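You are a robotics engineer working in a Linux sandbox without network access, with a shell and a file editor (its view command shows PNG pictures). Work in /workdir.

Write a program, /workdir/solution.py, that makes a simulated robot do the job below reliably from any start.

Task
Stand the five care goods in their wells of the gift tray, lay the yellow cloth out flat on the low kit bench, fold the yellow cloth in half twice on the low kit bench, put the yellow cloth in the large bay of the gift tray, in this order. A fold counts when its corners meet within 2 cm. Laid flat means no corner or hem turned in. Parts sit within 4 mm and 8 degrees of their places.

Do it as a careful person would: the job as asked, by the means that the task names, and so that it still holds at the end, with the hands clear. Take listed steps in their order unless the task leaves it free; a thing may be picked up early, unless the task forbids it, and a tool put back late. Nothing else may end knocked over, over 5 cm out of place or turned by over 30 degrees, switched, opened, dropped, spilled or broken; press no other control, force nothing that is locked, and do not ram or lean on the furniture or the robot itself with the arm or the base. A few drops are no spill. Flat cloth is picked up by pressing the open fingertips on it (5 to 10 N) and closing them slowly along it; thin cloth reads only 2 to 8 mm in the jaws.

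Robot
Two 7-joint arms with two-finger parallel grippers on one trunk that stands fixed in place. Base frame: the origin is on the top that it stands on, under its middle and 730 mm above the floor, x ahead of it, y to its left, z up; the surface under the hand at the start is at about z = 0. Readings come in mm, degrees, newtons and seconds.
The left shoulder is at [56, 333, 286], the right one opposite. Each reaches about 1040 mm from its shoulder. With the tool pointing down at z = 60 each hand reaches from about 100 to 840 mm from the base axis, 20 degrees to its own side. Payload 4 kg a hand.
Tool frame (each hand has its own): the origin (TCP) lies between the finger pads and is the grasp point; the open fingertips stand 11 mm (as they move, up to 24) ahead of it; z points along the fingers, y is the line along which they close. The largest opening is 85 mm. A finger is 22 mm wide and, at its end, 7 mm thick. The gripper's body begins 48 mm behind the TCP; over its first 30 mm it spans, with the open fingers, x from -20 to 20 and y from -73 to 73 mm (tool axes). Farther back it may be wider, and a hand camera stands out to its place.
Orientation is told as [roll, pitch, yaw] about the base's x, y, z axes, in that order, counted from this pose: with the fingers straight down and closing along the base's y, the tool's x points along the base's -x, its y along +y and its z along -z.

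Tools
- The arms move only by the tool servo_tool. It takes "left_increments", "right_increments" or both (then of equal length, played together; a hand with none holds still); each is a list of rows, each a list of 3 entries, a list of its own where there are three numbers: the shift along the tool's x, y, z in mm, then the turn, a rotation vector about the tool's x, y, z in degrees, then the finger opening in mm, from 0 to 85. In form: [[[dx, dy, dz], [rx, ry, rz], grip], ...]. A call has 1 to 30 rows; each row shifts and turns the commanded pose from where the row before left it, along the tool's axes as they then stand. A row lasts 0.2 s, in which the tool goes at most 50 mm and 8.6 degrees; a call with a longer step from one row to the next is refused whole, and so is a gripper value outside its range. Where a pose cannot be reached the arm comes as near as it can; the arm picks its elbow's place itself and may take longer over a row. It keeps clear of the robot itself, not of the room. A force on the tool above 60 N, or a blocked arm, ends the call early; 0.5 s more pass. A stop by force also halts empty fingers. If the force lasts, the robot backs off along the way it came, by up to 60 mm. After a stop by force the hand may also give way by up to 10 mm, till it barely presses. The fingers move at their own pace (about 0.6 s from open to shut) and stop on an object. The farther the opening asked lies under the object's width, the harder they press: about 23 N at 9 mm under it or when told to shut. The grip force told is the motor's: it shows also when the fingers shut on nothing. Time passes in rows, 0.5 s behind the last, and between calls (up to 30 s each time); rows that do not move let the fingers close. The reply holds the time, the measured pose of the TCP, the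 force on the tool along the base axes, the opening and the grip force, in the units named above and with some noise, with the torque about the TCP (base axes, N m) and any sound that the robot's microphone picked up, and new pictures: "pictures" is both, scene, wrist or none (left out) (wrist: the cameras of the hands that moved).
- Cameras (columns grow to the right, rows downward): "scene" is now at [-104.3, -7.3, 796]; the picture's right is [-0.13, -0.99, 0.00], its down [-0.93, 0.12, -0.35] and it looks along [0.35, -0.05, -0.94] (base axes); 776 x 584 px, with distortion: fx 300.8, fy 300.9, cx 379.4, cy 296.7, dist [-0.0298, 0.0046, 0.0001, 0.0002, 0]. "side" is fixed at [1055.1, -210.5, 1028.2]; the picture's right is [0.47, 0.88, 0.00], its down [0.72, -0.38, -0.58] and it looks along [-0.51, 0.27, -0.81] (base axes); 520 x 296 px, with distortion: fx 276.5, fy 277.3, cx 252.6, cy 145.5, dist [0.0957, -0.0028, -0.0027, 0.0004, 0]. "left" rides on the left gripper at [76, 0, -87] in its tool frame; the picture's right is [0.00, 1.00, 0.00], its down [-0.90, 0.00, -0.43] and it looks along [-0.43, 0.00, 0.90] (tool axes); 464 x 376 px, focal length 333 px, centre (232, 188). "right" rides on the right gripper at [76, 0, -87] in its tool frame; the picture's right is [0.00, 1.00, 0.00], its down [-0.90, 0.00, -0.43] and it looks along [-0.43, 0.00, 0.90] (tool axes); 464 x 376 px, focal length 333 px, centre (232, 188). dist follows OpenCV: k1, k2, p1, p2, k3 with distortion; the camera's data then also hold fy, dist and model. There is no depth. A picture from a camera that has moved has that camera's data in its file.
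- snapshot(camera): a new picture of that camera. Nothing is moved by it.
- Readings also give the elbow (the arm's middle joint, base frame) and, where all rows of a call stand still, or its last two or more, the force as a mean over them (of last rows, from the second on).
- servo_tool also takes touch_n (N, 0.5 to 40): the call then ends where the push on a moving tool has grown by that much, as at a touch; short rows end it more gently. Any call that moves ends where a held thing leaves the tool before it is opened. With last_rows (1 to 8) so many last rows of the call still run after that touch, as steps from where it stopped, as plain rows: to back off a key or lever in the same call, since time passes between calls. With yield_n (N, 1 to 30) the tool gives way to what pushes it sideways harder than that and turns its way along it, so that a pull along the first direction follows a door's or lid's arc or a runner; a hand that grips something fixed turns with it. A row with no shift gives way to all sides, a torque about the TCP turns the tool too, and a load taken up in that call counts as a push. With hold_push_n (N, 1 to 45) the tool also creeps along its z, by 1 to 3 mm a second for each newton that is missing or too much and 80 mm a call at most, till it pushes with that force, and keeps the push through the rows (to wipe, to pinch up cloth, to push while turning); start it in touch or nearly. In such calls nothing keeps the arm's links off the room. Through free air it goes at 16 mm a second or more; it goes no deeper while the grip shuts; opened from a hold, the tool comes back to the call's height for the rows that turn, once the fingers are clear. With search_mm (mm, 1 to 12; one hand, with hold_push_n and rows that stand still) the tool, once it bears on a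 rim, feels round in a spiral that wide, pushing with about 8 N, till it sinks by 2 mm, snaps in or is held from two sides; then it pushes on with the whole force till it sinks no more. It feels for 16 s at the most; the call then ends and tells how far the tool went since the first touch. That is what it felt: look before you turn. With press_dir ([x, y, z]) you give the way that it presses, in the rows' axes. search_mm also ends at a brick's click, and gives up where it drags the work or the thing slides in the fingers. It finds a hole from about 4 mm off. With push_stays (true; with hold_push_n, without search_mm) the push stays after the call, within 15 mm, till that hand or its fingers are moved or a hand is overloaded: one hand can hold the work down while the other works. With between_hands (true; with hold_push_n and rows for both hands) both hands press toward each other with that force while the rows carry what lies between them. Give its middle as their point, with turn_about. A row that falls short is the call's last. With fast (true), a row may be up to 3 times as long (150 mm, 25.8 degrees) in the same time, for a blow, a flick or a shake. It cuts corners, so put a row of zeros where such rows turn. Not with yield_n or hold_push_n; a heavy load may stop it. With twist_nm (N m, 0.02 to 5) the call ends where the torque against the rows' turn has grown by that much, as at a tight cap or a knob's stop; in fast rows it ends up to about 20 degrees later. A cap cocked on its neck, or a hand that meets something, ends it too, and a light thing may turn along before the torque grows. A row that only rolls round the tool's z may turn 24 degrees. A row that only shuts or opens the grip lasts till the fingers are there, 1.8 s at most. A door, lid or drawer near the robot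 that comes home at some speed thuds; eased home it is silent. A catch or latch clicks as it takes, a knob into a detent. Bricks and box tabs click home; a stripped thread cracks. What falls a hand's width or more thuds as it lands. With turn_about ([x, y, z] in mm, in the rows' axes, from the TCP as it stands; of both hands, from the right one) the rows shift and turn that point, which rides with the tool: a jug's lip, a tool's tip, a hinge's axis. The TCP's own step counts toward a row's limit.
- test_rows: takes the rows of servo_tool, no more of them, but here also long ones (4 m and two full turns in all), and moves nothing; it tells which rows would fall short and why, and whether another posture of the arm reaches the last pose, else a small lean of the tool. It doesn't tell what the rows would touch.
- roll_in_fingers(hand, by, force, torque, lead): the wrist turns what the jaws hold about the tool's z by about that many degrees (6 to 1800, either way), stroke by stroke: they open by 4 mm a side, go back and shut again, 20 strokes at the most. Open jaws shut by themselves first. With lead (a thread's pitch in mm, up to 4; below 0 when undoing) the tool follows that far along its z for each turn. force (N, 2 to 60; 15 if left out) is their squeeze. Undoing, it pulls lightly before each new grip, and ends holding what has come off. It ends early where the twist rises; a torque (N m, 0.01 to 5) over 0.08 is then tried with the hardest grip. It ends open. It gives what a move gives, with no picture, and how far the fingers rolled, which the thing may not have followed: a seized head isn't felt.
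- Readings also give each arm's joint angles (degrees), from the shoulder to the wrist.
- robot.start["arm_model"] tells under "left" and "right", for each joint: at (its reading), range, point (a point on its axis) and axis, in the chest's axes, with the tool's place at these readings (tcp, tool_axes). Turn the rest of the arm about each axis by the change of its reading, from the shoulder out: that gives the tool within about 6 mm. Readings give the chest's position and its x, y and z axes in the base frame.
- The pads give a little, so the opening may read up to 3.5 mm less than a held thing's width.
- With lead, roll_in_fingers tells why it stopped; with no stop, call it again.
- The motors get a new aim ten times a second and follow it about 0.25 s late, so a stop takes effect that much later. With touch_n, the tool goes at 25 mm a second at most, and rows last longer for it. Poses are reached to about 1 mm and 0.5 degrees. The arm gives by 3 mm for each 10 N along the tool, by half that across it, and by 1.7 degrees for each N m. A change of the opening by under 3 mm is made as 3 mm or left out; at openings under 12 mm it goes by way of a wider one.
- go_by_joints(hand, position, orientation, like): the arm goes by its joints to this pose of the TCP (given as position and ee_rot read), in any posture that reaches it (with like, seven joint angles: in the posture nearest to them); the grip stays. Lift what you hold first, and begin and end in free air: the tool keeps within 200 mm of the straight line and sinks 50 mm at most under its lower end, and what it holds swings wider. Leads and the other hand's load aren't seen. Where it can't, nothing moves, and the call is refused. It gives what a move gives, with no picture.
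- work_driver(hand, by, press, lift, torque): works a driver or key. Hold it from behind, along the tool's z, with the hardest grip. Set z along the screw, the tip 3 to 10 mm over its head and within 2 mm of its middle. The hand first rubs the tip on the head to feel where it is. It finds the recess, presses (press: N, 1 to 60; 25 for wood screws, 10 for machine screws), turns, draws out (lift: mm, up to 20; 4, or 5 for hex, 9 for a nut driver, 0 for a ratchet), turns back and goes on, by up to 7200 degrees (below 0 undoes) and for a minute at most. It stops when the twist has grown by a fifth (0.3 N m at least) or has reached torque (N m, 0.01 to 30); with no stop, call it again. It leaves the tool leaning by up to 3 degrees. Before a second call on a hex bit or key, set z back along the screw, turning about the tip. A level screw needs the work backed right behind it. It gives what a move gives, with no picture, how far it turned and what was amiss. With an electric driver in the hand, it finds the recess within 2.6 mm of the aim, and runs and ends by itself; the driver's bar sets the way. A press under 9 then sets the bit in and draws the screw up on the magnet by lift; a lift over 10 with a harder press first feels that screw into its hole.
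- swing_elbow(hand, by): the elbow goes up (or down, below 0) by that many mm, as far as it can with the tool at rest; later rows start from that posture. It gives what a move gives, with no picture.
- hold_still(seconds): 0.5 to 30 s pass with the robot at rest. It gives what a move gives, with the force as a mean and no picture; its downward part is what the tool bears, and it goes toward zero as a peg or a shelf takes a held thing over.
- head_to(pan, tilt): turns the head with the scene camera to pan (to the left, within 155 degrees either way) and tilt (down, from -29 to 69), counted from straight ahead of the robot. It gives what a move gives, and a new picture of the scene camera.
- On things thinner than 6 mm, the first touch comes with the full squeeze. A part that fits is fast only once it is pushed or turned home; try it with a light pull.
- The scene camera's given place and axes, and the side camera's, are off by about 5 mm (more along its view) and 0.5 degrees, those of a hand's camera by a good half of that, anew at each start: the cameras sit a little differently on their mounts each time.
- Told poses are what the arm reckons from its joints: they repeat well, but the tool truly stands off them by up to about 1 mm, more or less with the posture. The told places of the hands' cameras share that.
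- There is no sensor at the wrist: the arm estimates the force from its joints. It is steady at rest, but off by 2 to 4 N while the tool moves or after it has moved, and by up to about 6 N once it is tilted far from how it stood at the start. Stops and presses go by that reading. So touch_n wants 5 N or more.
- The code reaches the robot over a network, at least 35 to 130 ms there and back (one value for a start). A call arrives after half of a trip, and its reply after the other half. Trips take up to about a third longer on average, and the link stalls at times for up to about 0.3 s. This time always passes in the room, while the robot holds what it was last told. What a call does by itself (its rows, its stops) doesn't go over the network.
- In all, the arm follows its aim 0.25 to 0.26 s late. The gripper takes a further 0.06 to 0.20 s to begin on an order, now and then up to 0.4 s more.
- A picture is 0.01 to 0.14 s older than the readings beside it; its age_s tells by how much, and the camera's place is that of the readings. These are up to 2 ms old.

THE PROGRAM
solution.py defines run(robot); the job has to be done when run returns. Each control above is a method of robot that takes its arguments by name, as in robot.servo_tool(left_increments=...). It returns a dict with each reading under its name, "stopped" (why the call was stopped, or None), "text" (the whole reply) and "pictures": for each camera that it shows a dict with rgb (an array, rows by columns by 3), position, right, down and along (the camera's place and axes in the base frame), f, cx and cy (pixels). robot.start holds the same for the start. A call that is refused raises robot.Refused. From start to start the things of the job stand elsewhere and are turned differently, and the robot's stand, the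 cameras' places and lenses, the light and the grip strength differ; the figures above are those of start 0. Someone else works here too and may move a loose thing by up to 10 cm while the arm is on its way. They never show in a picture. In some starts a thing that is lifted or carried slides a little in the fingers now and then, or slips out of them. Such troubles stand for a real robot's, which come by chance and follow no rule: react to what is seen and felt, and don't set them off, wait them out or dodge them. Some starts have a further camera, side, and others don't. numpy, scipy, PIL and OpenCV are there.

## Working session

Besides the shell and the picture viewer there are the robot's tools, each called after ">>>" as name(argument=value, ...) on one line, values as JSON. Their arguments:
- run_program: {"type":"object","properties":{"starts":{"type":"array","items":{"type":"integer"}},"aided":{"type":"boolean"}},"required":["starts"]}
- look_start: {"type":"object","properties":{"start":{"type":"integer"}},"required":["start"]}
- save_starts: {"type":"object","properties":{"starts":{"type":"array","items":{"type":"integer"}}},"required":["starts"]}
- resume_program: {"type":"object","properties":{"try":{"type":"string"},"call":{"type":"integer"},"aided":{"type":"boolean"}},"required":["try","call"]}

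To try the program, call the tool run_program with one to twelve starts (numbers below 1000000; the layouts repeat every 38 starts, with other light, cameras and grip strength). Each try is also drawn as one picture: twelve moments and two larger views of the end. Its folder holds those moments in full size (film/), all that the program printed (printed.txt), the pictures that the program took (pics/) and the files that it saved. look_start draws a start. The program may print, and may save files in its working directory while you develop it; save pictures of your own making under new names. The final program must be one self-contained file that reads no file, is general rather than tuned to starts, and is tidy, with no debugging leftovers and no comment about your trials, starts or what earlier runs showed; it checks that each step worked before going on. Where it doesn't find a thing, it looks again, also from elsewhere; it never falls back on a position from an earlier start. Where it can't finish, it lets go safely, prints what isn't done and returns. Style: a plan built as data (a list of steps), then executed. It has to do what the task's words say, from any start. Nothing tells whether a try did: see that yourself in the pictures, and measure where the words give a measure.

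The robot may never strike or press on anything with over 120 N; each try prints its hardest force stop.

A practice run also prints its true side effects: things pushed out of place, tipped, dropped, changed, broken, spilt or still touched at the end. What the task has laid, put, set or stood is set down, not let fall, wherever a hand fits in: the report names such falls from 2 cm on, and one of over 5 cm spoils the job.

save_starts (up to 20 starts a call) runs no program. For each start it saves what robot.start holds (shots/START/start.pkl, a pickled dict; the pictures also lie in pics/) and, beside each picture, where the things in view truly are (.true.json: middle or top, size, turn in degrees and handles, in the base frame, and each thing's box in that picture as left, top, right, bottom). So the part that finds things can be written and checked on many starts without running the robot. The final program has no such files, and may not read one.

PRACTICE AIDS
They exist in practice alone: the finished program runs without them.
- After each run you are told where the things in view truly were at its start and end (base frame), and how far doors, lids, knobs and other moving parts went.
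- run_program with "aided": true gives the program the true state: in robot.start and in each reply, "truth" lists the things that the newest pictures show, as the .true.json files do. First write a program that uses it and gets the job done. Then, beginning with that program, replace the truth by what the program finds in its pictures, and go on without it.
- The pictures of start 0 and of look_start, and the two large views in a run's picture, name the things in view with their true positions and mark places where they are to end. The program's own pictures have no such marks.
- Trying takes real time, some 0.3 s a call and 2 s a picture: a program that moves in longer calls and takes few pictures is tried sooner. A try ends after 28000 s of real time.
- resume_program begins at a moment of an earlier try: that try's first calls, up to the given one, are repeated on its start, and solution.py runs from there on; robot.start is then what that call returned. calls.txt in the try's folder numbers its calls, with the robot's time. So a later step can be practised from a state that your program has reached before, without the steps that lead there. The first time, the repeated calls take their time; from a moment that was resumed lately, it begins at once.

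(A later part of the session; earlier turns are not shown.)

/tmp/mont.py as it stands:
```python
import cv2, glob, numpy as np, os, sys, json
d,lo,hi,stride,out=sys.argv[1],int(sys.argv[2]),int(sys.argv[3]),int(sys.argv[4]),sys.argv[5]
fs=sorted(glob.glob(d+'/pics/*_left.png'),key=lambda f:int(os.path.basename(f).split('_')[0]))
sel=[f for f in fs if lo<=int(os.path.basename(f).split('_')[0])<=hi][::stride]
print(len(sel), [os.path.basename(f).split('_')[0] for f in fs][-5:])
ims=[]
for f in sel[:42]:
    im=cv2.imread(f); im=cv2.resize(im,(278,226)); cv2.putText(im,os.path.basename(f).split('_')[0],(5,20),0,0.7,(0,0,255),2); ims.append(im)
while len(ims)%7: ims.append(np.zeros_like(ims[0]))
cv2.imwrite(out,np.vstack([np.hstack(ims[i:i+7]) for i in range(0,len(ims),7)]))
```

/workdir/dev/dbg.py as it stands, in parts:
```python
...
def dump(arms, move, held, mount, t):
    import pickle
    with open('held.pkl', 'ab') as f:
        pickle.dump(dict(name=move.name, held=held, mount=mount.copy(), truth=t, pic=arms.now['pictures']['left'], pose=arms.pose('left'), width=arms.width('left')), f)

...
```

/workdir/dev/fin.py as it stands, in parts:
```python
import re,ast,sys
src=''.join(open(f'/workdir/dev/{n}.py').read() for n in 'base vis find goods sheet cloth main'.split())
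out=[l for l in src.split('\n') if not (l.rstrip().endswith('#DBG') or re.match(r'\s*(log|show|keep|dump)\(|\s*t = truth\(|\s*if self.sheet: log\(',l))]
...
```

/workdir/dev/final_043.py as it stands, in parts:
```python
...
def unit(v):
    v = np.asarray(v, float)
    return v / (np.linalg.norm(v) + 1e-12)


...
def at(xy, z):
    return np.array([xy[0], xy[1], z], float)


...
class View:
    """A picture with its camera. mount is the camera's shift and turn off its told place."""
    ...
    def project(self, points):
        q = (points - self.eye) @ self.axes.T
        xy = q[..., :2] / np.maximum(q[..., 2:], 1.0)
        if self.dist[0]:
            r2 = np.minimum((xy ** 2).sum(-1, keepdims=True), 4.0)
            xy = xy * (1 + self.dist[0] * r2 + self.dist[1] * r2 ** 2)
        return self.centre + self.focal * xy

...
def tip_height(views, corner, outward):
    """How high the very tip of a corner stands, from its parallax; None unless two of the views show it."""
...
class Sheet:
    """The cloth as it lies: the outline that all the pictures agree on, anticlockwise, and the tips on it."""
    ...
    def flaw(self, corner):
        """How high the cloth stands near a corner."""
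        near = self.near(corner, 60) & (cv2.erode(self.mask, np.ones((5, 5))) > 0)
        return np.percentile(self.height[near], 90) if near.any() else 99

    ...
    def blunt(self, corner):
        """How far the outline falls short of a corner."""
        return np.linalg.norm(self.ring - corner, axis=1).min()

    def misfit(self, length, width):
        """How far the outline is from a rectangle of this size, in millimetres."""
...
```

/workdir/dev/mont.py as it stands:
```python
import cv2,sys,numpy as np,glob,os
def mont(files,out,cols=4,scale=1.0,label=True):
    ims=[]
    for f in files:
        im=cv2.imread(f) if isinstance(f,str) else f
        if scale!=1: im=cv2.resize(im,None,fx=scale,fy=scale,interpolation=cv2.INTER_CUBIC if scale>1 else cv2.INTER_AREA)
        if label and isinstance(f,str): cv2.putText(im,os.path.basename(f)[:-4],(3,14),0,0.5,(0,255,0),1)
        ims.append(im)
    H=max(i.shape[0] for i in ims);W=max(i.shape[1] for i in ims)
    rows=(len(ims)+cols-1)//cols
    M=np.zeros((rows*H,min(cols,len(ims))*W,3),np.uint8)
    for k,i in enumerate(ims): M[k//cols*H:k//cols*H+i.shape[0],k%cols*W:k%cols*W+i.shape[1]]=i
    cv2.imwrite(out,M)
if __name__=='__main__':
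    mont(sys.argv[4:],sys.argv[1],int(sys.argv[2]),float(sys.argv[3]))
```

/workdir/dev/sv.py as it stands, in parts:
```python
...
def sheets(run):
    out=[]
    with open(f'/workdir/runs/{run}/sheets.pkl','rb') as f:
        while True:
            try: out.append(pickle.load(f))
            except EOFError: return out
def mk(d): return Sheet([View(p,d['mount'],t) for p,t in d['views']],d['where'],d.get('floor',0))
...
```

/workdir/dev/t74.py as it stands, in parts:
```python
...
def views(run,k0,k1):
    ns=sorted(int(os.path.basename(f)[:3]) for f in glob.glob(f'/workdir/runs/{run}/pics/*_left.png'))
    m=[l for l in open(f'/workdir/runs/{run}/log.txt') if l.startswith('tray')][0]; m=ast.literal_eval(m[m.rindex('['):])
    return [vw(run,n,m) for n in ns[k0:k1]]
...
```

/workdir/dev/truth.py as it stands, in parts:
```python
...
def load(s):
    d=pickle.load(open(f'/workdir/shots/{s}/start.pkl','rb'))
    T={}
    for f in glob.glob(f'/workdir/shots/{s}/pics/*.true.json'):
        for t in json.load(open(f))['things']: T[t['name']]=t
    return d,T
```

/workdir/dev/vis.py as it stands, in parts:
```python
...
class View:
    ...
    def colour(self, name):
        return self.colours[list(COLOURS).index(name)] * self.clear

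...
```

```bash
cd /workdir; cat dev/sheet.py
```

```text
# ---------------------------------------------------------------- seeing the cloth

SIDE = 295.0


class Tip(namedtuple('Tip', 'index point sides worth')):
    """A point of the outline with the ways of its two sides; its worth is the chance that it is a bare, flat corner."""

    def inner(self, depth):
        return self.point + depth * unit(sum(self.sides))


def left_of(v):
    return np.array([-v[1], v[0]])


def fit_line(points):
    """A point on the line through these points, its direction (first to last) and their spread about it."""
    middle = points.mean(0)
    _, spread, axes = np.linalg.svd(points - middle, full_matrices=False)
    return middle, axes[0] * math.copysign(1, axes[0] @ (points[-1] - points[0])), spread[1] / math.sqrt(len(points))


def meeting(a, b):
    return a[0] + a[1] * ((b[0] - a[0]) @ left_of(b[1])) / (a[1] @ left_of(b[1]) + 1e-9)


def relief(views, chart, levels):
    """For each point of the chart, the height at which the grain in the pictures agrees best."""
    grains, scores = [], []
    for view in views:
        grain = np.log(view.rgb[..., :2].sum(-1) + 8)
        grain = cv2.GaussianBlur(grain, (0, 0), 0.8) - cv2.GaussianBlur(grain, (0, 0), 3)
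        grains.append(grain / np.sqrt(cv2.GaussianBlur(grain * grain, (0, 0), 3) + 0.004 ** 2) * view.clear)
    for z in levels:
        laid = []
        for view, grain in zip(views, grains):
            lens = np.column_stack([np.diag([*view.focal, 0])[:, :2], [*view.centre, 1]])
            plane = np.column_stack([[0, chart.step, 0], [chart.step, 0, 0], at(chart.origin, z) - view.eye])
            laid.append(cv2.warpPerspective(grain, lens @ view.axes @ plane, chart.points.shape[:2], flags=cv2.INTER_LINEAR | cv2.WARP_INVERSE_MAP))
        own = sum(grain * grain for grain in laid)
        scores.append(cv2.GaussianBlur(sum(laid) ** 2 - own, (0, 0), 3.5) / (cv2.GaussianBlur(own, (0, 0), 3.5) + 0.05))
    scores = np.array(scores)
    best = scores[1:-1].argmax(0) + 1
    a, b, c = (np.take_along_axis(scores, (best + k)[None], 0)[0] for k in (-1, 0, 1))
    return np.interp(best + np.clip(0.5 * (a - c) / np.minimum(a - 2 * b + c, -1e-6), -1, 1), np.arange(len(levels)), levels)


def cloth_in(view):
    """The chance of cloth at each pixel, with the pale sheen on its ridges filled in."""
    chance = view.colour('cloth')
    disc = cv2.getStructuringElement(cv2.MORPH_ELLIPSE, (11, 11))
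    closed = cv2.morphologyEx(((chance > 0.4) | (view.clear == 0)).astype(np.uint8), cv2.MORPH_CLOSE, disc)
    pale = (view.tint[..., 2] > 0.1) & (view.tint[..., 1] < 0.17)
    patches = cv2.findContours((closed | pale) * view.clear, cv2.RETR_EXTERNAL, cv2.CHAIN_APPROX_NONE)[0]
    return np.maximum(chance, cv2.erode(cv2.fillPoly(0 * closed, patches, 1), np.ones((5, 5))))


def tip_height(views, corner, outward):
    """How high the very tip of a corner stands, from its parallax; None unless two of the views show it."""
    chart, tips, slopes = Chart(corner, 40, 0, 0.5), [], []
    for view in views:
        patch = largest_patch(sample(view.colour('cloth'), view.project(chart.points)) > 0.5)
        ring = chart.place(patch) if patch is not None else np.zeros((1, 2))
        far = (ring - corner) @ outward
        tip = ring[far > far.max() - 1.5].mean(0)
        if -32 < far.max() < 30 and view.shows(view.project(np.array([at(tip + 3 * d, 0) for d in circle(8)]))).all():
            tips.append(tip @ outward)
            slopes.append((tip - view.eye[:2]) @ outward / view.eye[2])
    return np.polyfit(slopes, tips, 1)[0] + 1 if len(tips) > 1 and np.ptp(slopes) > 0.2 else None


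class Sheet:
    """The cloth as it lies: the outline that all the pictures agree on, anticlockwise, and the tips on it."""
    STEP = 2.0

    def __init__(self, views, middle, floor=0):
        self.views, self.floor, self.chart = views, floor, Chart(middle, 300, floor + 2, 1.25)
        yellow, shown = 1.0, False
        for view in views:
            uv = view.project(self.chart.points)
            yellow = np.minimum(yellow, np.where(view.shows(uv), sample(cloth_in(view), uv), 1))
            shown |= view.shows(uv)
        mask = cv2.morphologyEx(((yellow > 0.4) & shown).astype(np.uint8), cv2.MORPH_CLOSE, np.ones((3, 3)))
        patch = largest_patch(mask)
        self.share = 0 if patch is None else cv2.contourArea(patch) * self.chart.step ** 2 / SIDE ** 2
        if self.share < 0.04:
            return
        self.mask = cv2.fillPoly(0 * mask, [patch], 1)
        self.middle = self.chart.points[self.mask > 0].mean(0)[:2]
        self.whole = bool(shown[cv2.dilate(self.mask, np.ones((9, 9))) > 0].all())
        ring = self.chart.place(patch)
        ring = ring[::-1] if cv2.contourArea(ring.astype(np.float32), True) < 0 else ring
        ring = sum(np.roll(ring, k, 0) for k in (-1, 0, 1)) / 3
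        along = np.concatenate([[0], np.cumsum(np.linalg.norm(np.diff(ring, axis=0), axis=1))])
        self.ring = np.column_stack([np.interp(np.arange(0, along[-1], self.STEP), along, c) for c in ring.T])
        self.tips = sorted(self.find_tips(), key=lambda tip: -tip.worth)

    def stretch(self, index, start, end):
        """The outline from start to end millimetres on from one of its points."""
        steps = np.arange(0, abs(end - start) + 1, self.STEP) * math.copysign(1, end - start) + start
        return self.ring[(index + np.rint(steps / self.STEP).astype(int)) % len(self.ring)]

    def height(self):
        """The height of each point of the chart over what the cloth lies on."""
        height = relief(self.views, self.chart, self.floor + np.arange(-6, 52, 1.5))
        beside = cv2.dilate(self.mask, np.ones((31, 31))) > cv2.dilate(self.mask, np.ones((13, 13)))
        return height - np.clip(np.median(height[beside]), self.floor - 3, self.floor + 3)

    def near(self, xy, radius):
        """The part of the chart that is cloth and lies within radius of a point."""
        return (np.linalg.norm(self.chart.points[..., :2] - xy, axis=-1) < radius) & (self.mask > 0)

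    def toward(self, corner, radius):
        """The same for a place a third of the way from the middle to a corner."""
        return self.near(self.middle + 0.35 * (corner - self.middle), radius)

    def partner(self, tip, far):
        """A stand-in for the next corner: it continues the edge as that runs so far along the outline from a tip."""
        middle, along, _ = fit_line(self.stretch(tip.index, 0.88 * far, 1.12 * far))
        return Tip((tip.index + int(far / self.STEP)) % len(self.ring), middle + 50 * along, [-along, -along], 0)

    def outside(self, xy):
        return -cv2.pointPolygonTest(self.ring.astype(np.float32), tuple(map(float, xy)), True)

    def find_tips(self):
        ahead, behind = (np.roll(self.ring, k, 0) - self.ring for k in (-8, 8))
        turned = np.degrees(np.arctan2(behind[:, 1] * ahead[:, 0] - behind[:, 0] * ahead[:, 1], (ahead * behind).sum(1))) % 360
        for index in np.flatnonzero((turned < 140) & (turned <= np.min([np.roll(turned, k) for k in range(-7, 8)], 0))):
            lines = [fit_line(self.stretch(index, sign * 5, sign * 38)) for sign in (1, -1)]
            point = meeting(*lines)
            blunt = np.linalg.norm(self.stretch(index, -10, 10) - point, axis=1).min()
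            point = point if blunt < 8 else self.ring[index]
            skew, rough = abs(angle_between(lines[0][1], lines[1][1]) - 88), max(lines[0][2], lines[1][2])
            low, high = np.median(self.height[self.near(point, 22)]), np.percentile(self.height[self.near(point, 45)], 75)
            doubt = 0.07 * skew + 0.7 * rough + 0.25 * max(low, 2) + 0.1 * max(high, 2) - 4.6
            log('   tip', point, round(skew), rough, low, high, round(100 / (1 + math.exp(doubt))))
            yield Tip(index, point, [line[1] for line in lines], 1 / (1 + math.exp(doubt)))

    def corners(self):
        """The corners, anticlockwise, of the four straight lines that fit the outline best."""
        box = cv2.boxPoints(cv2.minAreaRect(self.ring.astype(np.float32))).astype(float)
        box = box[::-1] if cv2.contourArea(box.astype(np.float32), True) < 0 else box
        for _ in range(3):
            sides = [(a, unit(b - a), np.linalg.norm(b - a)) for a, b in zip(box, np.roll(box, -1, 0))]
            nearest = np.argmin([np.abs((self.ring - a) @ left_of(along)) for a, along, _ in sides], 0)
            lines = []
            for k, (a, along, length) in enumerate(sides):
                points = self.ring[(nearest == k) & (np.abs((self.ring - a) @ along - length / 2) < 0.42 * length)]
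                lines.append(fit_line(points) if len(points) > 5 else (a, along))
            box = np.array([meeting(lines[k - 1], lines[k]) for k in range(4)])
        return box

    def flaw(self, corner):
        """How high the cloth stands near a corner."""
        near = self.near(corner, 60) & (cv2.erode(self.mask, np.ones((5, 5))) > 0)
        return np.percentile(self.height[near], 90) if near.any() else 99

    def creases(self, corner):
        """How much more creased than the rest the quarter with this corner is."""
        return np.clip(self.height[self.toward(corner, 31)] - np.median(self.height[self.mask > 0]), -1, 1.5).mean()

    def blunt(self, corner):
        """How far the outline falls short of a corner."""
        return np.linalg.norm(self.ring - corner, axis=1).min()

    def misfit(self, length, width):
        """How far the outline is from a rectangle of this size, in millimetres."""
        sides = np.linalg.norm(self.corners - np.roll(self.corners, -1, 0), axis=1)
        sizes = min(np.abs(sides - np.tile(size, 2)).max() for size in ((length, width), (width, length)))
        missing = max(map(self.blunt, self.corners))
        quad = self.corners.astype(np.float32)
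        astray = max(abs(cv2.pointPolygonTest(quad, tuple(point), True)) for point in self.ring[::3])
        return sizes, missing, astray
```

```bash
cd /workdir; grep -n "class View" -A48 dev/vis.py
```

```text
26:class View:
27-    """A picture with its camera. mount is the camera's shift and turn off its told place."""
28-
29-    def __init__(self, picture, mount=None, tool=None):
30-        self.rgb = np.asarray(picture['rgb'], np.float32)
31-        self.focal = np.array([picture['f'], picture.get('fy', picture['f'])])
32-        self.centre = np.array([picture['cx'], picture['cy']])
33-        self.dist = picture.get('dist', [0, 0])
34-        self.told = (np.array(picture['position'], float),
35-                     Rotation.from_matrix([picture['right'], picture['down'], picture['along']]).as_matrix())
36-        self.remount(np.zeros(6) if mount is None else mount)
37-        self.clear = np.zeros(self.rgb.shape[:2], np.uint8)
38-        self.clear[2:-2, 2:-2] = 1
39-        self.fingers = self.finger_mask(*tool) if tool else 0 * self.clear
40-        self.clear[self.fingers > 0] = 0
41-        self.tone = np.sqrt(cv2.GaussianBlur(self.rgb, (0, 0), 0.7) / self.rgb.mean((0, 1)) + 0.05)
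42-
43-    def remount(self, mount):
44-        eye, axes = self.told
45-        self.eye, self.axes = eye + mount[:3] @ axes, turn(mount[3:]).T @ axes
46-
47-    def finger_mask(self, p, R, width):
48-        tip, mask = tip_length(width), 0 * self.clear
49-        for side in (1, -1):
50-            rings = ((tip + 1.5, 12.5, -1.5, 9), (tip - 38, 13, -1.5, 13), (tip - 62, 16, -4, 26))
51-            points = [[x * half, side * (width / 2 + y), z] for z, half, *ys in rings for y in ys for x in (1, -1)]
52-            uv = self.project(p + np.array(points) @ R.T)
53-            cv2.fillConvexPoly(mask, cv2.convexHull(uv.round().astype(np.int32)), 1)
54-        return mask
55-
56-    @functools.cached_property
57-    def tint(self):
58-        """Brightness and two colour ratios of each pixel, against those of the bench."""
59-        level = cv2.GaussianBlur(self.rgb, (0, 0), 0.9)
60-        c = np.log(level + 4) + 0.22 * (level / 255) ** 4
61-        tint = np.dstack([c[..., 1], c[..., 0] - c[..., 1], c[..., 1] - c[..., 2]])
62-        seen, grey = tint[self.clear > 0], tint[cv2.erode(self.fingers, np.ones((17, 17))) > 0]
63-        bench = np.array([np.percentile(seen[:, 0], 75), 0.175, 0.255])
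64-        if len(grey) > 500:
65-            bench[1:] = np.median(grey[grey[:, 0] <= np.median(grey[:, 0]), 1:], 0) + [0.07, 0.155]
66-        seen = seen[seen[:, 0] > np.percentile(seen[:, 0], 95) - 0.6]
67-        ticks = np.linspace(-0.6, 0.6, 121)
68-        counts = np.histogram2d(*(seen[:, 1:] - bench[1:]).T, bins=121, range=[[-0.605, 0.605]] * 2)[0] / len(seen)
69-        grid = np.stack(np.meshgrid(ticks, ticks, indexing='ij'), -1)
70-        usual = sum(np.exp(-0.5 * (((grid - COLOURS[c][0][1:]) / COLOURS[c][1][1:]) ** 2).sum(-1)) * share
71-                    for c, share in (('bench', 1), ('bay', 0.3), ('board', 0.6), ('cloth', 0.15), ('rim', 0.1)))
72-        fit = cv2.filter2D(counts, -1, np.log(1 + 30 * usual), borderType=cv2.BORDER_CONSTANT) - (grid ** 2).sum(-1) / 0.2 ** 2
73-        bench[1:] += grid[np.unravel_index(fit.argmax(), fit.shape)]
74-        alike = seen[np.linalg.norm(seen[:, 1:] - bench[1:], axis=1) < 0.04]
```

```bash
cd /workdir; cat > /tmp/corner.py <<'E'
import sys, json, glob, os, math
os.environ['OMP_NUM_THREADS']='1'
sys.path.insert(0,'/workdir/dev')
import numpy as np, cv2
import final_043 as S
d=sys.argv[1]
def view(n):
    j=json.load(open(f'{d}/pics/{n:03d}_left.json')); j['rgb']=cv2.imread(f'{d}/pics/{n:03d}_left.png')[...,::-1].copy()
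    ax=np.array([j['right'],j['down'],j['along']]); T=np.array([[0,1,0],[-0.903,0,-0.43],[-0.43,0,0.903]])
    R=ax.T@T; p=np.array(j['position'])-R@[76,0,-87]
    return S.View(j,None,(p,R,85))
ns=sorted(int(os.path.basename(f).split('_')[0]) for f in glob.glob(d+'/pics/*_left.png'))
ns=[n for n in ns if int(sys.argv[2])<=n<=int(sys.argv[3])]
rows=[]
for i in range(0,len(ns)-2,3):
    vs=[view(n) for n in ns[i:i+3]]
    # aim point
    v=vs[1]; aim=(v.eye-v.axes[2]*v.eye[2]/v.axes[2][2])[:2]
    sh=S.Sheet(vs,aim,0)
    if sh.share<0.04: continue
    c=max(sh.corners,key=lambda c: sh.blunt(c)+0.8*sh.flaw(c))
    h=S.tip_height(vs,c,S.unit(c-sh.middle))
    print(ns[i],round(sh.share,2),'corner',c.round(),'blunt',round(sh.blunt(c),1),'flaw',round(sh.flaw(c),1),'curl',h and round(h,1),np.round(sh.misfit(287,287),1))
    row=[]
    for v in vs:
        u,w=v.project(np.array([S.at(c-25*S.unit(c-sh.middle),3)]))[0]
        im=cv2.getRectSubPix(v.rgb[...,::-1].astype(np.uint8),(80,80),(float(u),float(w)))
        im=cv2.resize(im,(210,210),interpolation=cv2.INTER_CUBIC)
        row.append(im)
    row=np.hstack(row); cv2.putText(row,f'{ns[i]} b{sh.blunt(c):.0f} f{sh.flaw(c):.0f} c{(h or -1):.0f}',(5,20),0,0.7,(0,0,255),2); rows.append(row)
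while len(rows)%3: rows.append(0*rows[0])
cv2.imwrite('/tmp/c.png',np.vstack([np.hstack(rows[i:i+3]) for i in range(0,len(rows),3)]))
E
time python3 /tmp/corner.py runs/043_start1012 209 557
```

```text
209 0.9 corner [ 542. -185.] blunt 23.9 flaw 3.6 curl None [19.4 23.9 16.1]
231 0.93 corner [ 459. -225.] blunt 21.0 flaw 9.4 curl 5.2 [ 2.6 21.  14.6]
249 0.71 corner [374. 142.] blunt 1.9 flaw 6.6 curl -1.7 [71.8  1.9  3.1]
271 0.95 corner [ 556. -146.] blunt 22.0 flaw 14.9 curl 12.8 [ 3.  22.  15.2]
286 0.88 corner [ 605. -171.] blunt 19.2 flaw 15.9 curl None [10.5 19.2 12.1]
289 0.88 corner [ 605. -170.] blunt 21.2 flaw 15.6 curl 13.0 [10.3 21.2 13.5]
304 0.88 corner [ 605. -174.] blunt 22.9 flaw 46.5 curl 4.6 [15.6 22.9 13.4]
325 0.92 corner [ 464. -224.] blunt 22.9 flaw 10.1 curl 2.7 [ 8.6 22.9 16.4]
344 0.7 corner [381. 143.] blunt 5.2 flaw 7.9 curl 1.8 [76.1  5.2  3.5]
366 0.94 corner [ 557. -163.] blunt 22.2 flaw 6.9 curl 3.6 [ 5.4 22.2 14.8]
383 0.93 corner [ 554. -156.] blunt 23.5 flaw 14.6 curl 2.8 [ 5.2 23.5 15.9]
400 0.71 corner [ 467. -222.] blunt 1.4 flaw 21.2 curl 1.4 [79.8  4.1  5.4]
421 0.95 corner [ 461. -231.] blunt 20.0 flaw 8.6 curl 5.2 [ 4.8 20.  13.3]
442 0.95 corner [ 451. -227.] blunt 19.5 flaw 7.7 curl 4.6 [ 3.6 19.5 12.4]
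460 0.71 corner [583. -61.] blunt 12.0 flaw 24.1 curl -3.9 [74.7 12.   7.1]
481 0.95 corner [ 557. -161.] blunt 21.1 flaw 11.9 curl 1.4 [ 7.2 21.1 14.8]
502 0.95 corner [ 456. -226.] blunt 20.6 flaw 7.8 curl 4.6 [ 5.3 20.6 13.8]
519 0.72 corner [ 427. -216.] blunt 4.7 flaw 26.5 curl -1.5 [69.5  4.7  3.2]
540 0.95 corner [ 561. -136.] blunt 20.1 flaw 11.3 curl 8.6 [ 6.3 20.1 13.8]
555 0.94 corner [ 558. -139.] blunt 20.3 flaw 6.3 curl 1.1 [ 6.4 20.3 12.9]
real	0m15.266s
user	0m16.311s
sys	0m0.869s
```

View /tmp/c.png

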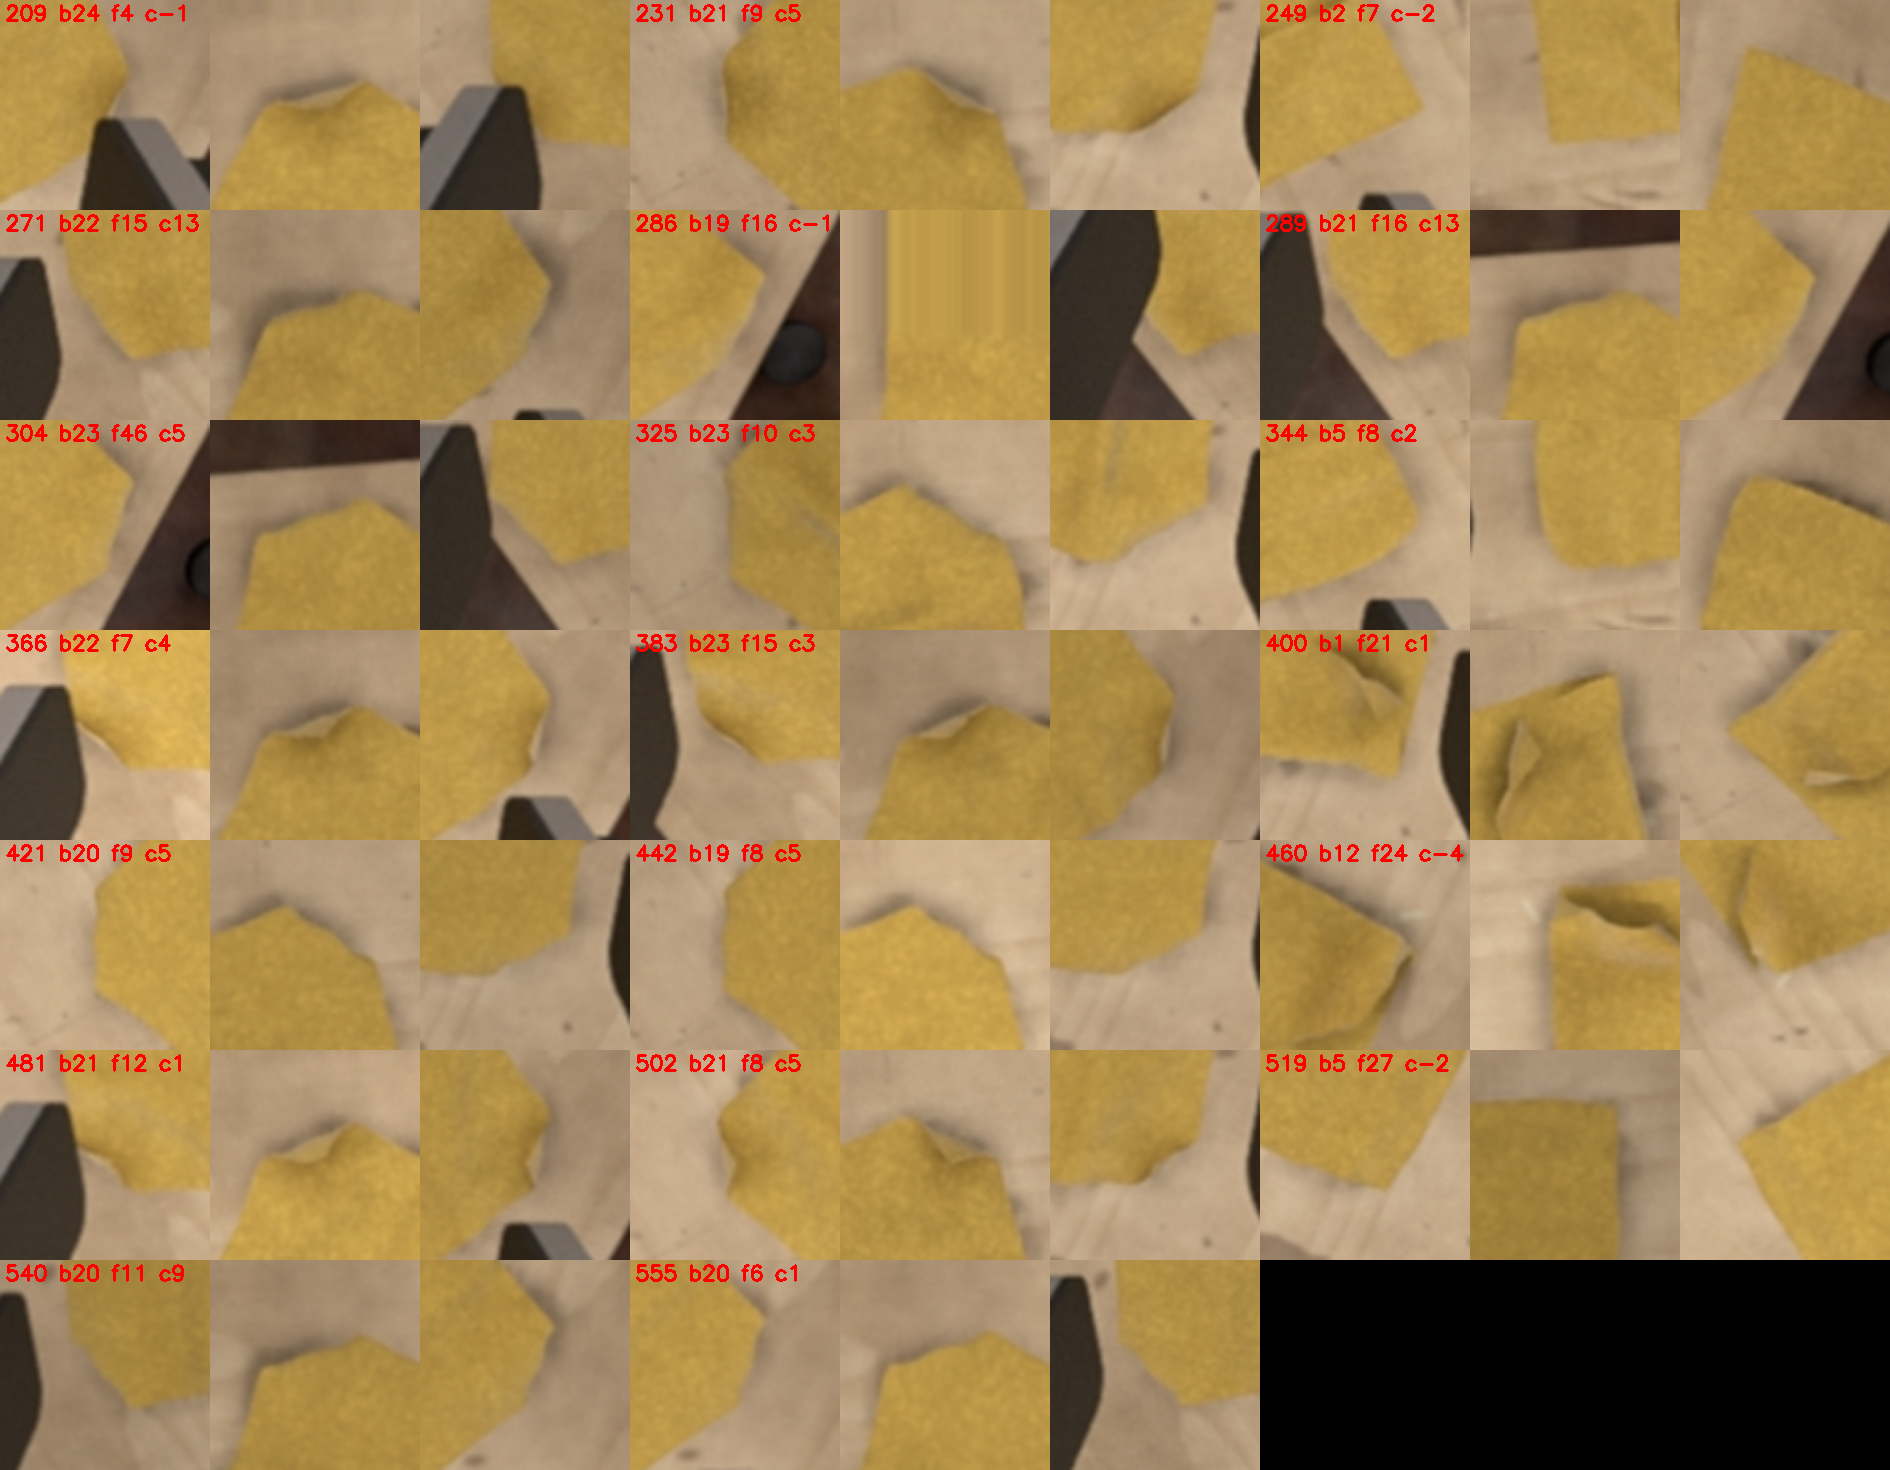

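```bash
cd /workdir; grep -n "def keep" -A22 dev/dbg.py; grep -n "def oc" -A16 dev/dbg.py; ls runs/*/sheets.pkl | wc -l; du -ch runs/*/sheets.pkl | tail -1; sed -n 1,40p dev/hv.py; grep -l "try iron\|turn_over" runs/*/log.txt
```

```text
37:def keep(arms, bench, sheet, where):
38-    import pickle
39-    with open('sheets.pkl', 'ab') as f:
40-        pickle.dump(dict(views=[v.raw for v in sheet.views], mount=bench.mount.copy(), where=where, floor=sheet.floor, truth=truth(arms), clock=arms.now['clock']), f)
41-
42-WATCH = False
43-REPORT = []
44-def report(arms, step, ok):
45-    n = step.action.__name__
46-    log('STEP', n, ok, arms.now['clock'], _traced.n)
47-    k = dict(fill_wells='G', lay_flat='L', fold_once='A', fold_again='B', pack='P', check_wells='C').get(n)
48-    if not k: return
49-    t = truth(arms); v = int(arms.now['clock'])
50-    if k in 'ABP':
51-        v = ''
52-        if t and 'own_corners' in t:
53-            C = np.array(t['own_corners']); D = np.sort(np.linalg.norm(C[:, None] - C, axis=-1), axis=1); v = round(D[:, 1 if k == 'A' else 3].max())
54-    REPORT.append(f"{k}{v}{'' if ok else '!'}")
55-def stage(arms, tag, pics='scene', hands=HANDS):
56-    arms.play({h: [[[0, 0, 0], [0, 0, 0], arms.grip[h]]] for h in hands}, pictures=pics)
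57-    log('>', tag, oc(arms), [arms.width(h) for h in hands])
13:def oc(b):
14-    t = truth(b)
15-    return (np.array(t['own_corners']).astype(int).tolist(), t['lies_open']) if t else None
16-NAMES={'tin':'tin of table wax','bottle':'small oil bottle','dauber':'turned wax dauber','stick':'blue filler stick','block':'red rubbing block'}
17-def err(bench,name,p,R):
18-    t=truth(bench.arms,NAMES[name])
19-    if p is None: return []
20-    return [p, round(lean_of(-R))]+(['err',p-t['centre'],t['tilt']] if t else [])
21-
22-_play = Arms.play
23-def _traced(self, rows, pictures=None, **o):
24-    r = _play(self, rows, pictures, **o); L = self.now
25-    _traced.n += -(-len(next(iter(rows.values()))) // 30)
26-    with open('trace.txt', 'a') as f:
27-        f.write(f"{_traced.n} t{L['clock']:.0f} " + ' '.join(f"|{h[0]} {np.round(L[h+'_position']).astype(int).tolist()} {np.round(L[h+'_ee_rot']).astype(int).tolist()} F{np.round(L[h+'_wrist_force']).astype(int).tolist()} w{L[h+'_gripper_width']} q{np.round(L[h+'_joint angles']).astype(int).tolist()}".replace(', ', ',') for h in rows) + f" {list(o) or ''} {list(L['pictures']) or ''} {(L['stopped'] or '')[:90]}\n")
28-    return r
29-_traced.n = 0
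224
3.3G	total
from sv import *
def panel(run,i,half=225,step=1.2):
    d=sheets(run)[i]; sh=mk(d); im,px=ortho(sh.views,sh.middle,half=half,step=step)
    ch=Chart(sh.middle,half,0,step); h=sample(sh.height.astype('f4'),sh.chart.pixel(ch.points))
    hm=cv2.applyColorMap(np.clip((h+3)*10,0,255).astype('u1'),cv2.COLORMAP_TURBO); hm[sample(sh.mask,sh.chart.pixel(ch.points))==0]=0
    hm=np.ascontiguousarray(hm[::-1,::-1])
    if d['truth']:
        for k,c in enumerate(d['truth']['own_corners']): cv2.circle(im,px(np.array(c)),2,(255,0,0),1)
    cv2.polylines(hm,[np.array([px(c) for c in sh.corners])],True,(255,255,255),1)
    cv2.putText(im,f"{run.split('start')[1]}.{i}",(2,12),0,.45,(0,120,0),1)
    return im,hm
if __name__=='__main__':
    half=float(sys.argv[2]); P=[panel(f'{sys.argv[1]}_start{a.split(".")[0]}',int(a.split(".")[1]),half,half/160) for a in sys.argv[3:]]
    mont([p[0] for p in P]+[p[1] for p in P],'a.png',len(P))
runs/037_start1/log.txt
runs/037_start10/log.txt
runs/037_start24/log.txt
runs/037_start5/log.txt
runs/037_start9/log.txt
runs/039_start36/log.txt
runs/040_start100/log.txt
runs/040_start111/log.txt
runs/040_start77/log.txt
runs/040_start85/log.txt
runs/040_start91/log.txt
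runs/041_start114/log.txt
runs/041_start118/log.txt
runs/042_start161/log.txt
runs/042_start178/log.txt
```

```bash
cd /workdir; python3 /tmp/mont.py runs/043_start1003 100 2000 3 /tmp/b.png
```

```text
37 ['604', '605', '617', '618', '619']
```

View /tmp/b.png

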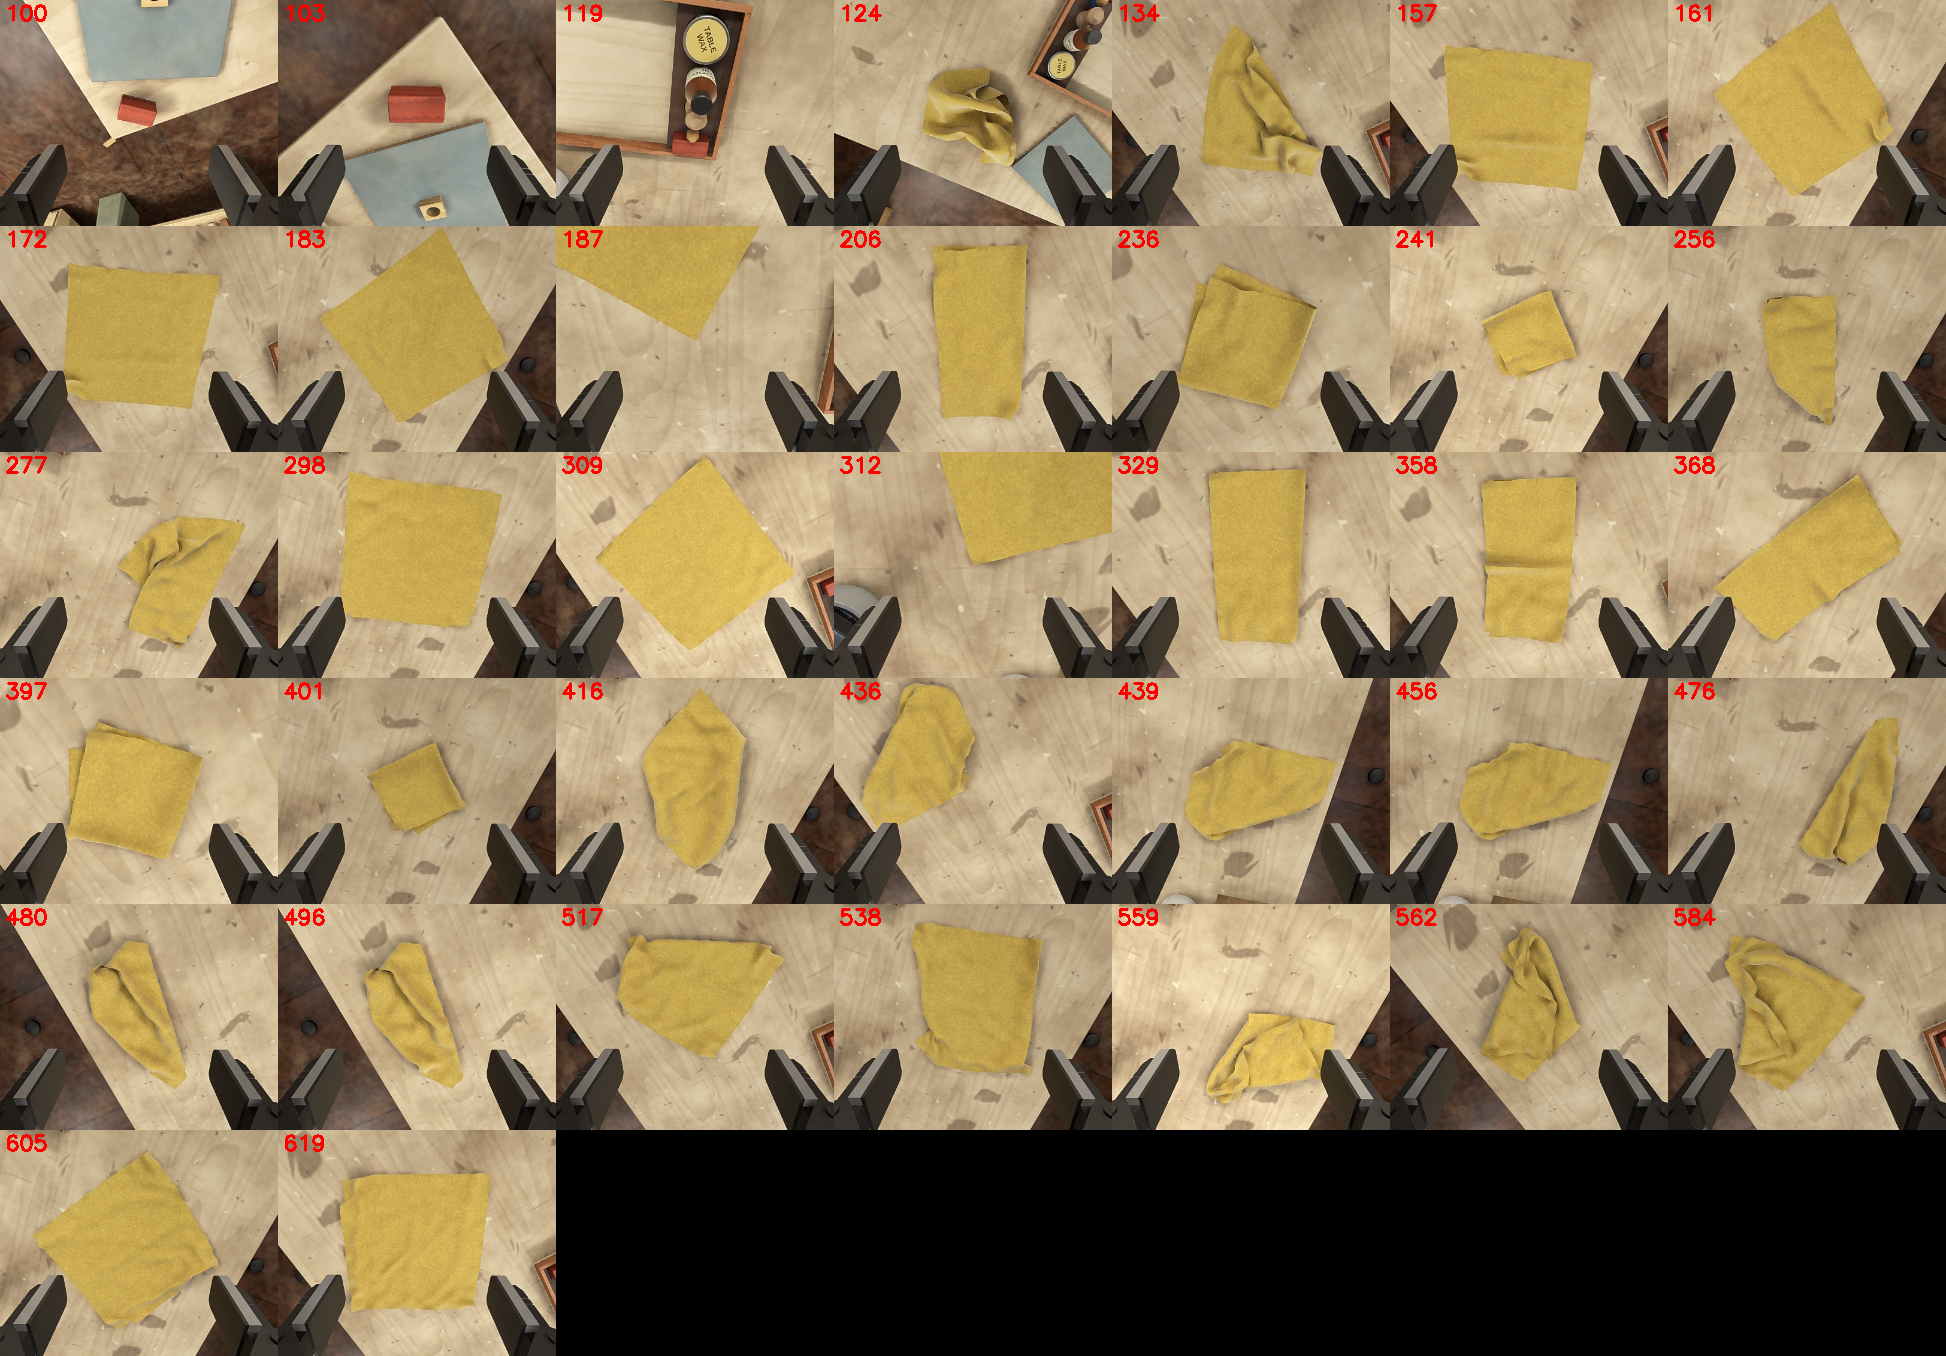

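```bash
cd /workdir/dev; cat sv.py | head -40; cat > t90.py <<'E'
from sv import *
import glob, pickle, sys
runs=sorted(os.path.basename(os.path.dirname(f)) for f in glob.glob('../runs/*/sheets.pkl'))
runs=[r for r in runs if int(r[:3])>=30][int(sys.argv[1])::2]
out=[]
for r in runs:
    try: D=sheets(r)
    except Exception as e: continue
    for i,d in enumerate(D):
        t=d['truth']
        if not t or 'own_corners' not in t or t.get('lies_open',0)<0.85 and t.get('lies_open',0)<85: continue
        C=np.array(t['own_corners'])
        sides=np.linalg.norm(C[:,None]-C,axis=-1)
        # only sheets where some corner is short or raised
        near=np.sort(sides,axis=1)[:,1:3]
        if near.min()<200 or (near.mean(1).min()>282 and C[:,2].max()<12): continue
        sh=mk(d)
        if sh.share<0.86: continue
        for c in sh.corners:
            if 11<sh.blunt(c)<45:
                k=np.linalg.norm(C[:,:2]-c,axis=1).argmin()
                out.append(dict(run=r,i=i,c=c,middle=sh.middle,blunt=sh.blunt(c),flaw=sh.flaw(c),true=C[k],views=sh.views,curl=tip_height(sh.views,c,unit(c-sh.middle))))
    if hasattr(sheets,'cache_clear'): sheets.cache_clear()
for o in out:
    o['views']=[dict(rgb=v.rgb.astype('u1'),eye=v.eye,axes=v.axes,clear=v.clear,cloth=v.colour('cloth').astype('f2')) for v in o['views']]
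pickle.dump(out,open(f'/tmp/ears{sys.argv[1]}.pkl','wb')); print(len(out))
E
export OMP_NUM_THREADS=1; (timeout 400 python3 t90.py 0 & timeout 400 python3 t90.py 1; wait)
```

```text
import sys,glob,pickle,re,ast; sys.path.insert(0,'/workdir/dev')
exec(open('/workdir/solution.py').read())
from mont import mont
def log(*a): pass
def sheets(run):
    out=[]
    with open(f'/workdir/runs/{run}/sheets.pkl','rb') as f:
        while True:
            try: out.append(pickle.load(f))
            except EOFError: return out
def mk(d): return Sheet([View(p,d['mount'],t) for p,t in d['views']],d['where'],d.get('floor',0))
def ortho(views,mid,half=230,step=1.8,z=2):
    ch=Chart(mid,half,z,step); im=np.zeros(ch.points.shape[:2]+(3,),'f4')
    for v in views[::-1]:
        uv=v.project(ch.points); k=v.shows(uv); im[k]=sample(v.rgb,uv)[k]
    im=np.ascontiguousarray(im[::-1,::-1,::-1]).astype('u1'); n=len(im)-1
    return im,lambda xy:tuple((n-ch.pixel(xy)).round().astype(int).tolist())
def holds(run):
    out=[];cur=None
    for l in open(f'/workdir/runs/{run}/log.txt'):
        if l.startswith('  SEE'): out.append(None)
        if l.startswith(' HOLD'): cur=l
        if l.startswith('  plan') and 'None' not in l and cur and out: out[-1]=ast.literal_eval(re.search(r'\[\[.*\]\]',cur).group(0)); cur=None
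    return out
def draw(run,step=1.8,sel=None):
    ims=[]; H=holds(run)
    for i,d in enumerate(sheets(run)):
        if sel and i not in sel: continue
        s=mk(d); im,px=ortho(s.views,s.middle if s.share>.04 else d['where'],step=step)
        if d['truth']:
            for k,c in enumerate(d['truth']['own_corners']): cv2.putText(im,str(k),tuple(np.add(px(np.array(c)),(-4,4)).tolist()),0,.4,(255,0,0),1)
        for p in (H[i] if i<len(H) and H[i] else []): cv2.circle(im,px(np.array(p)),4,(0,0,255),1)
        cv2.putText(im,f"{run.split('start')[1]}.{i} {s.share:.2f}",(2,12),0,.45,(0,120,0),1); ims.append(im)
    return ims
if __name__=='__main__':
    from multiprocessing import Pool
    runs=[f'{sys.argv[1]}_start{s}' for s in sys.argv[2:]]
    R=Pool(2).map(draw,runs)
    mont([i for r in R for i in r],'/workdir/dev/a.png',7)
Traceback (most recent call last):
  File "/workdir/dev/t90.py", line 3, in <module>
    runs=sorted(os.path.basename(os.path.dirname(f)) for f in glob.glob('../runs/*/sheets.pkl'))
  File "/workdir/dev/t90.py", line 3, in <genexpr>
    runs=sorted(os.path.basename(os.path.dirname(f)) for f in glob.glob('../runs/*/sheets.pkl'))
                ^^
NameError: name 'os' is not defined. Did you forget to import 'os'?
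Traceback (most recent call last):
  File "/workdir/dev/t90.py", line 3, in <module>
    runs=sorted(os.path.basename(os.path.dirname(f)) for f in glob.glob('../runs/*/sheets.pkl'))
  File "/workdir/dev/t90.py", line 3, in <genexpr>
    runs=sorted(os.path.basename(os.path.dirname(f)) for f in glob.glob('../runs/*/sheets.pkl'))
                ^^
NameError: name 'os' is not defined. Did you forget to import 'os'?
```

```bash
cd /workdir/dev; sed -i 's/^import glob, pickle, sys/import glob, pickle, sys, os/' t90.py; export OMP_NUM_THREADS=1; (timeout 300 python3 t90.py 0 & timeout 300 python3 t90.py 1; wait)
```

```text
61
bash: 18756 Killed                     timeout 300 python3 t90.py 1
```

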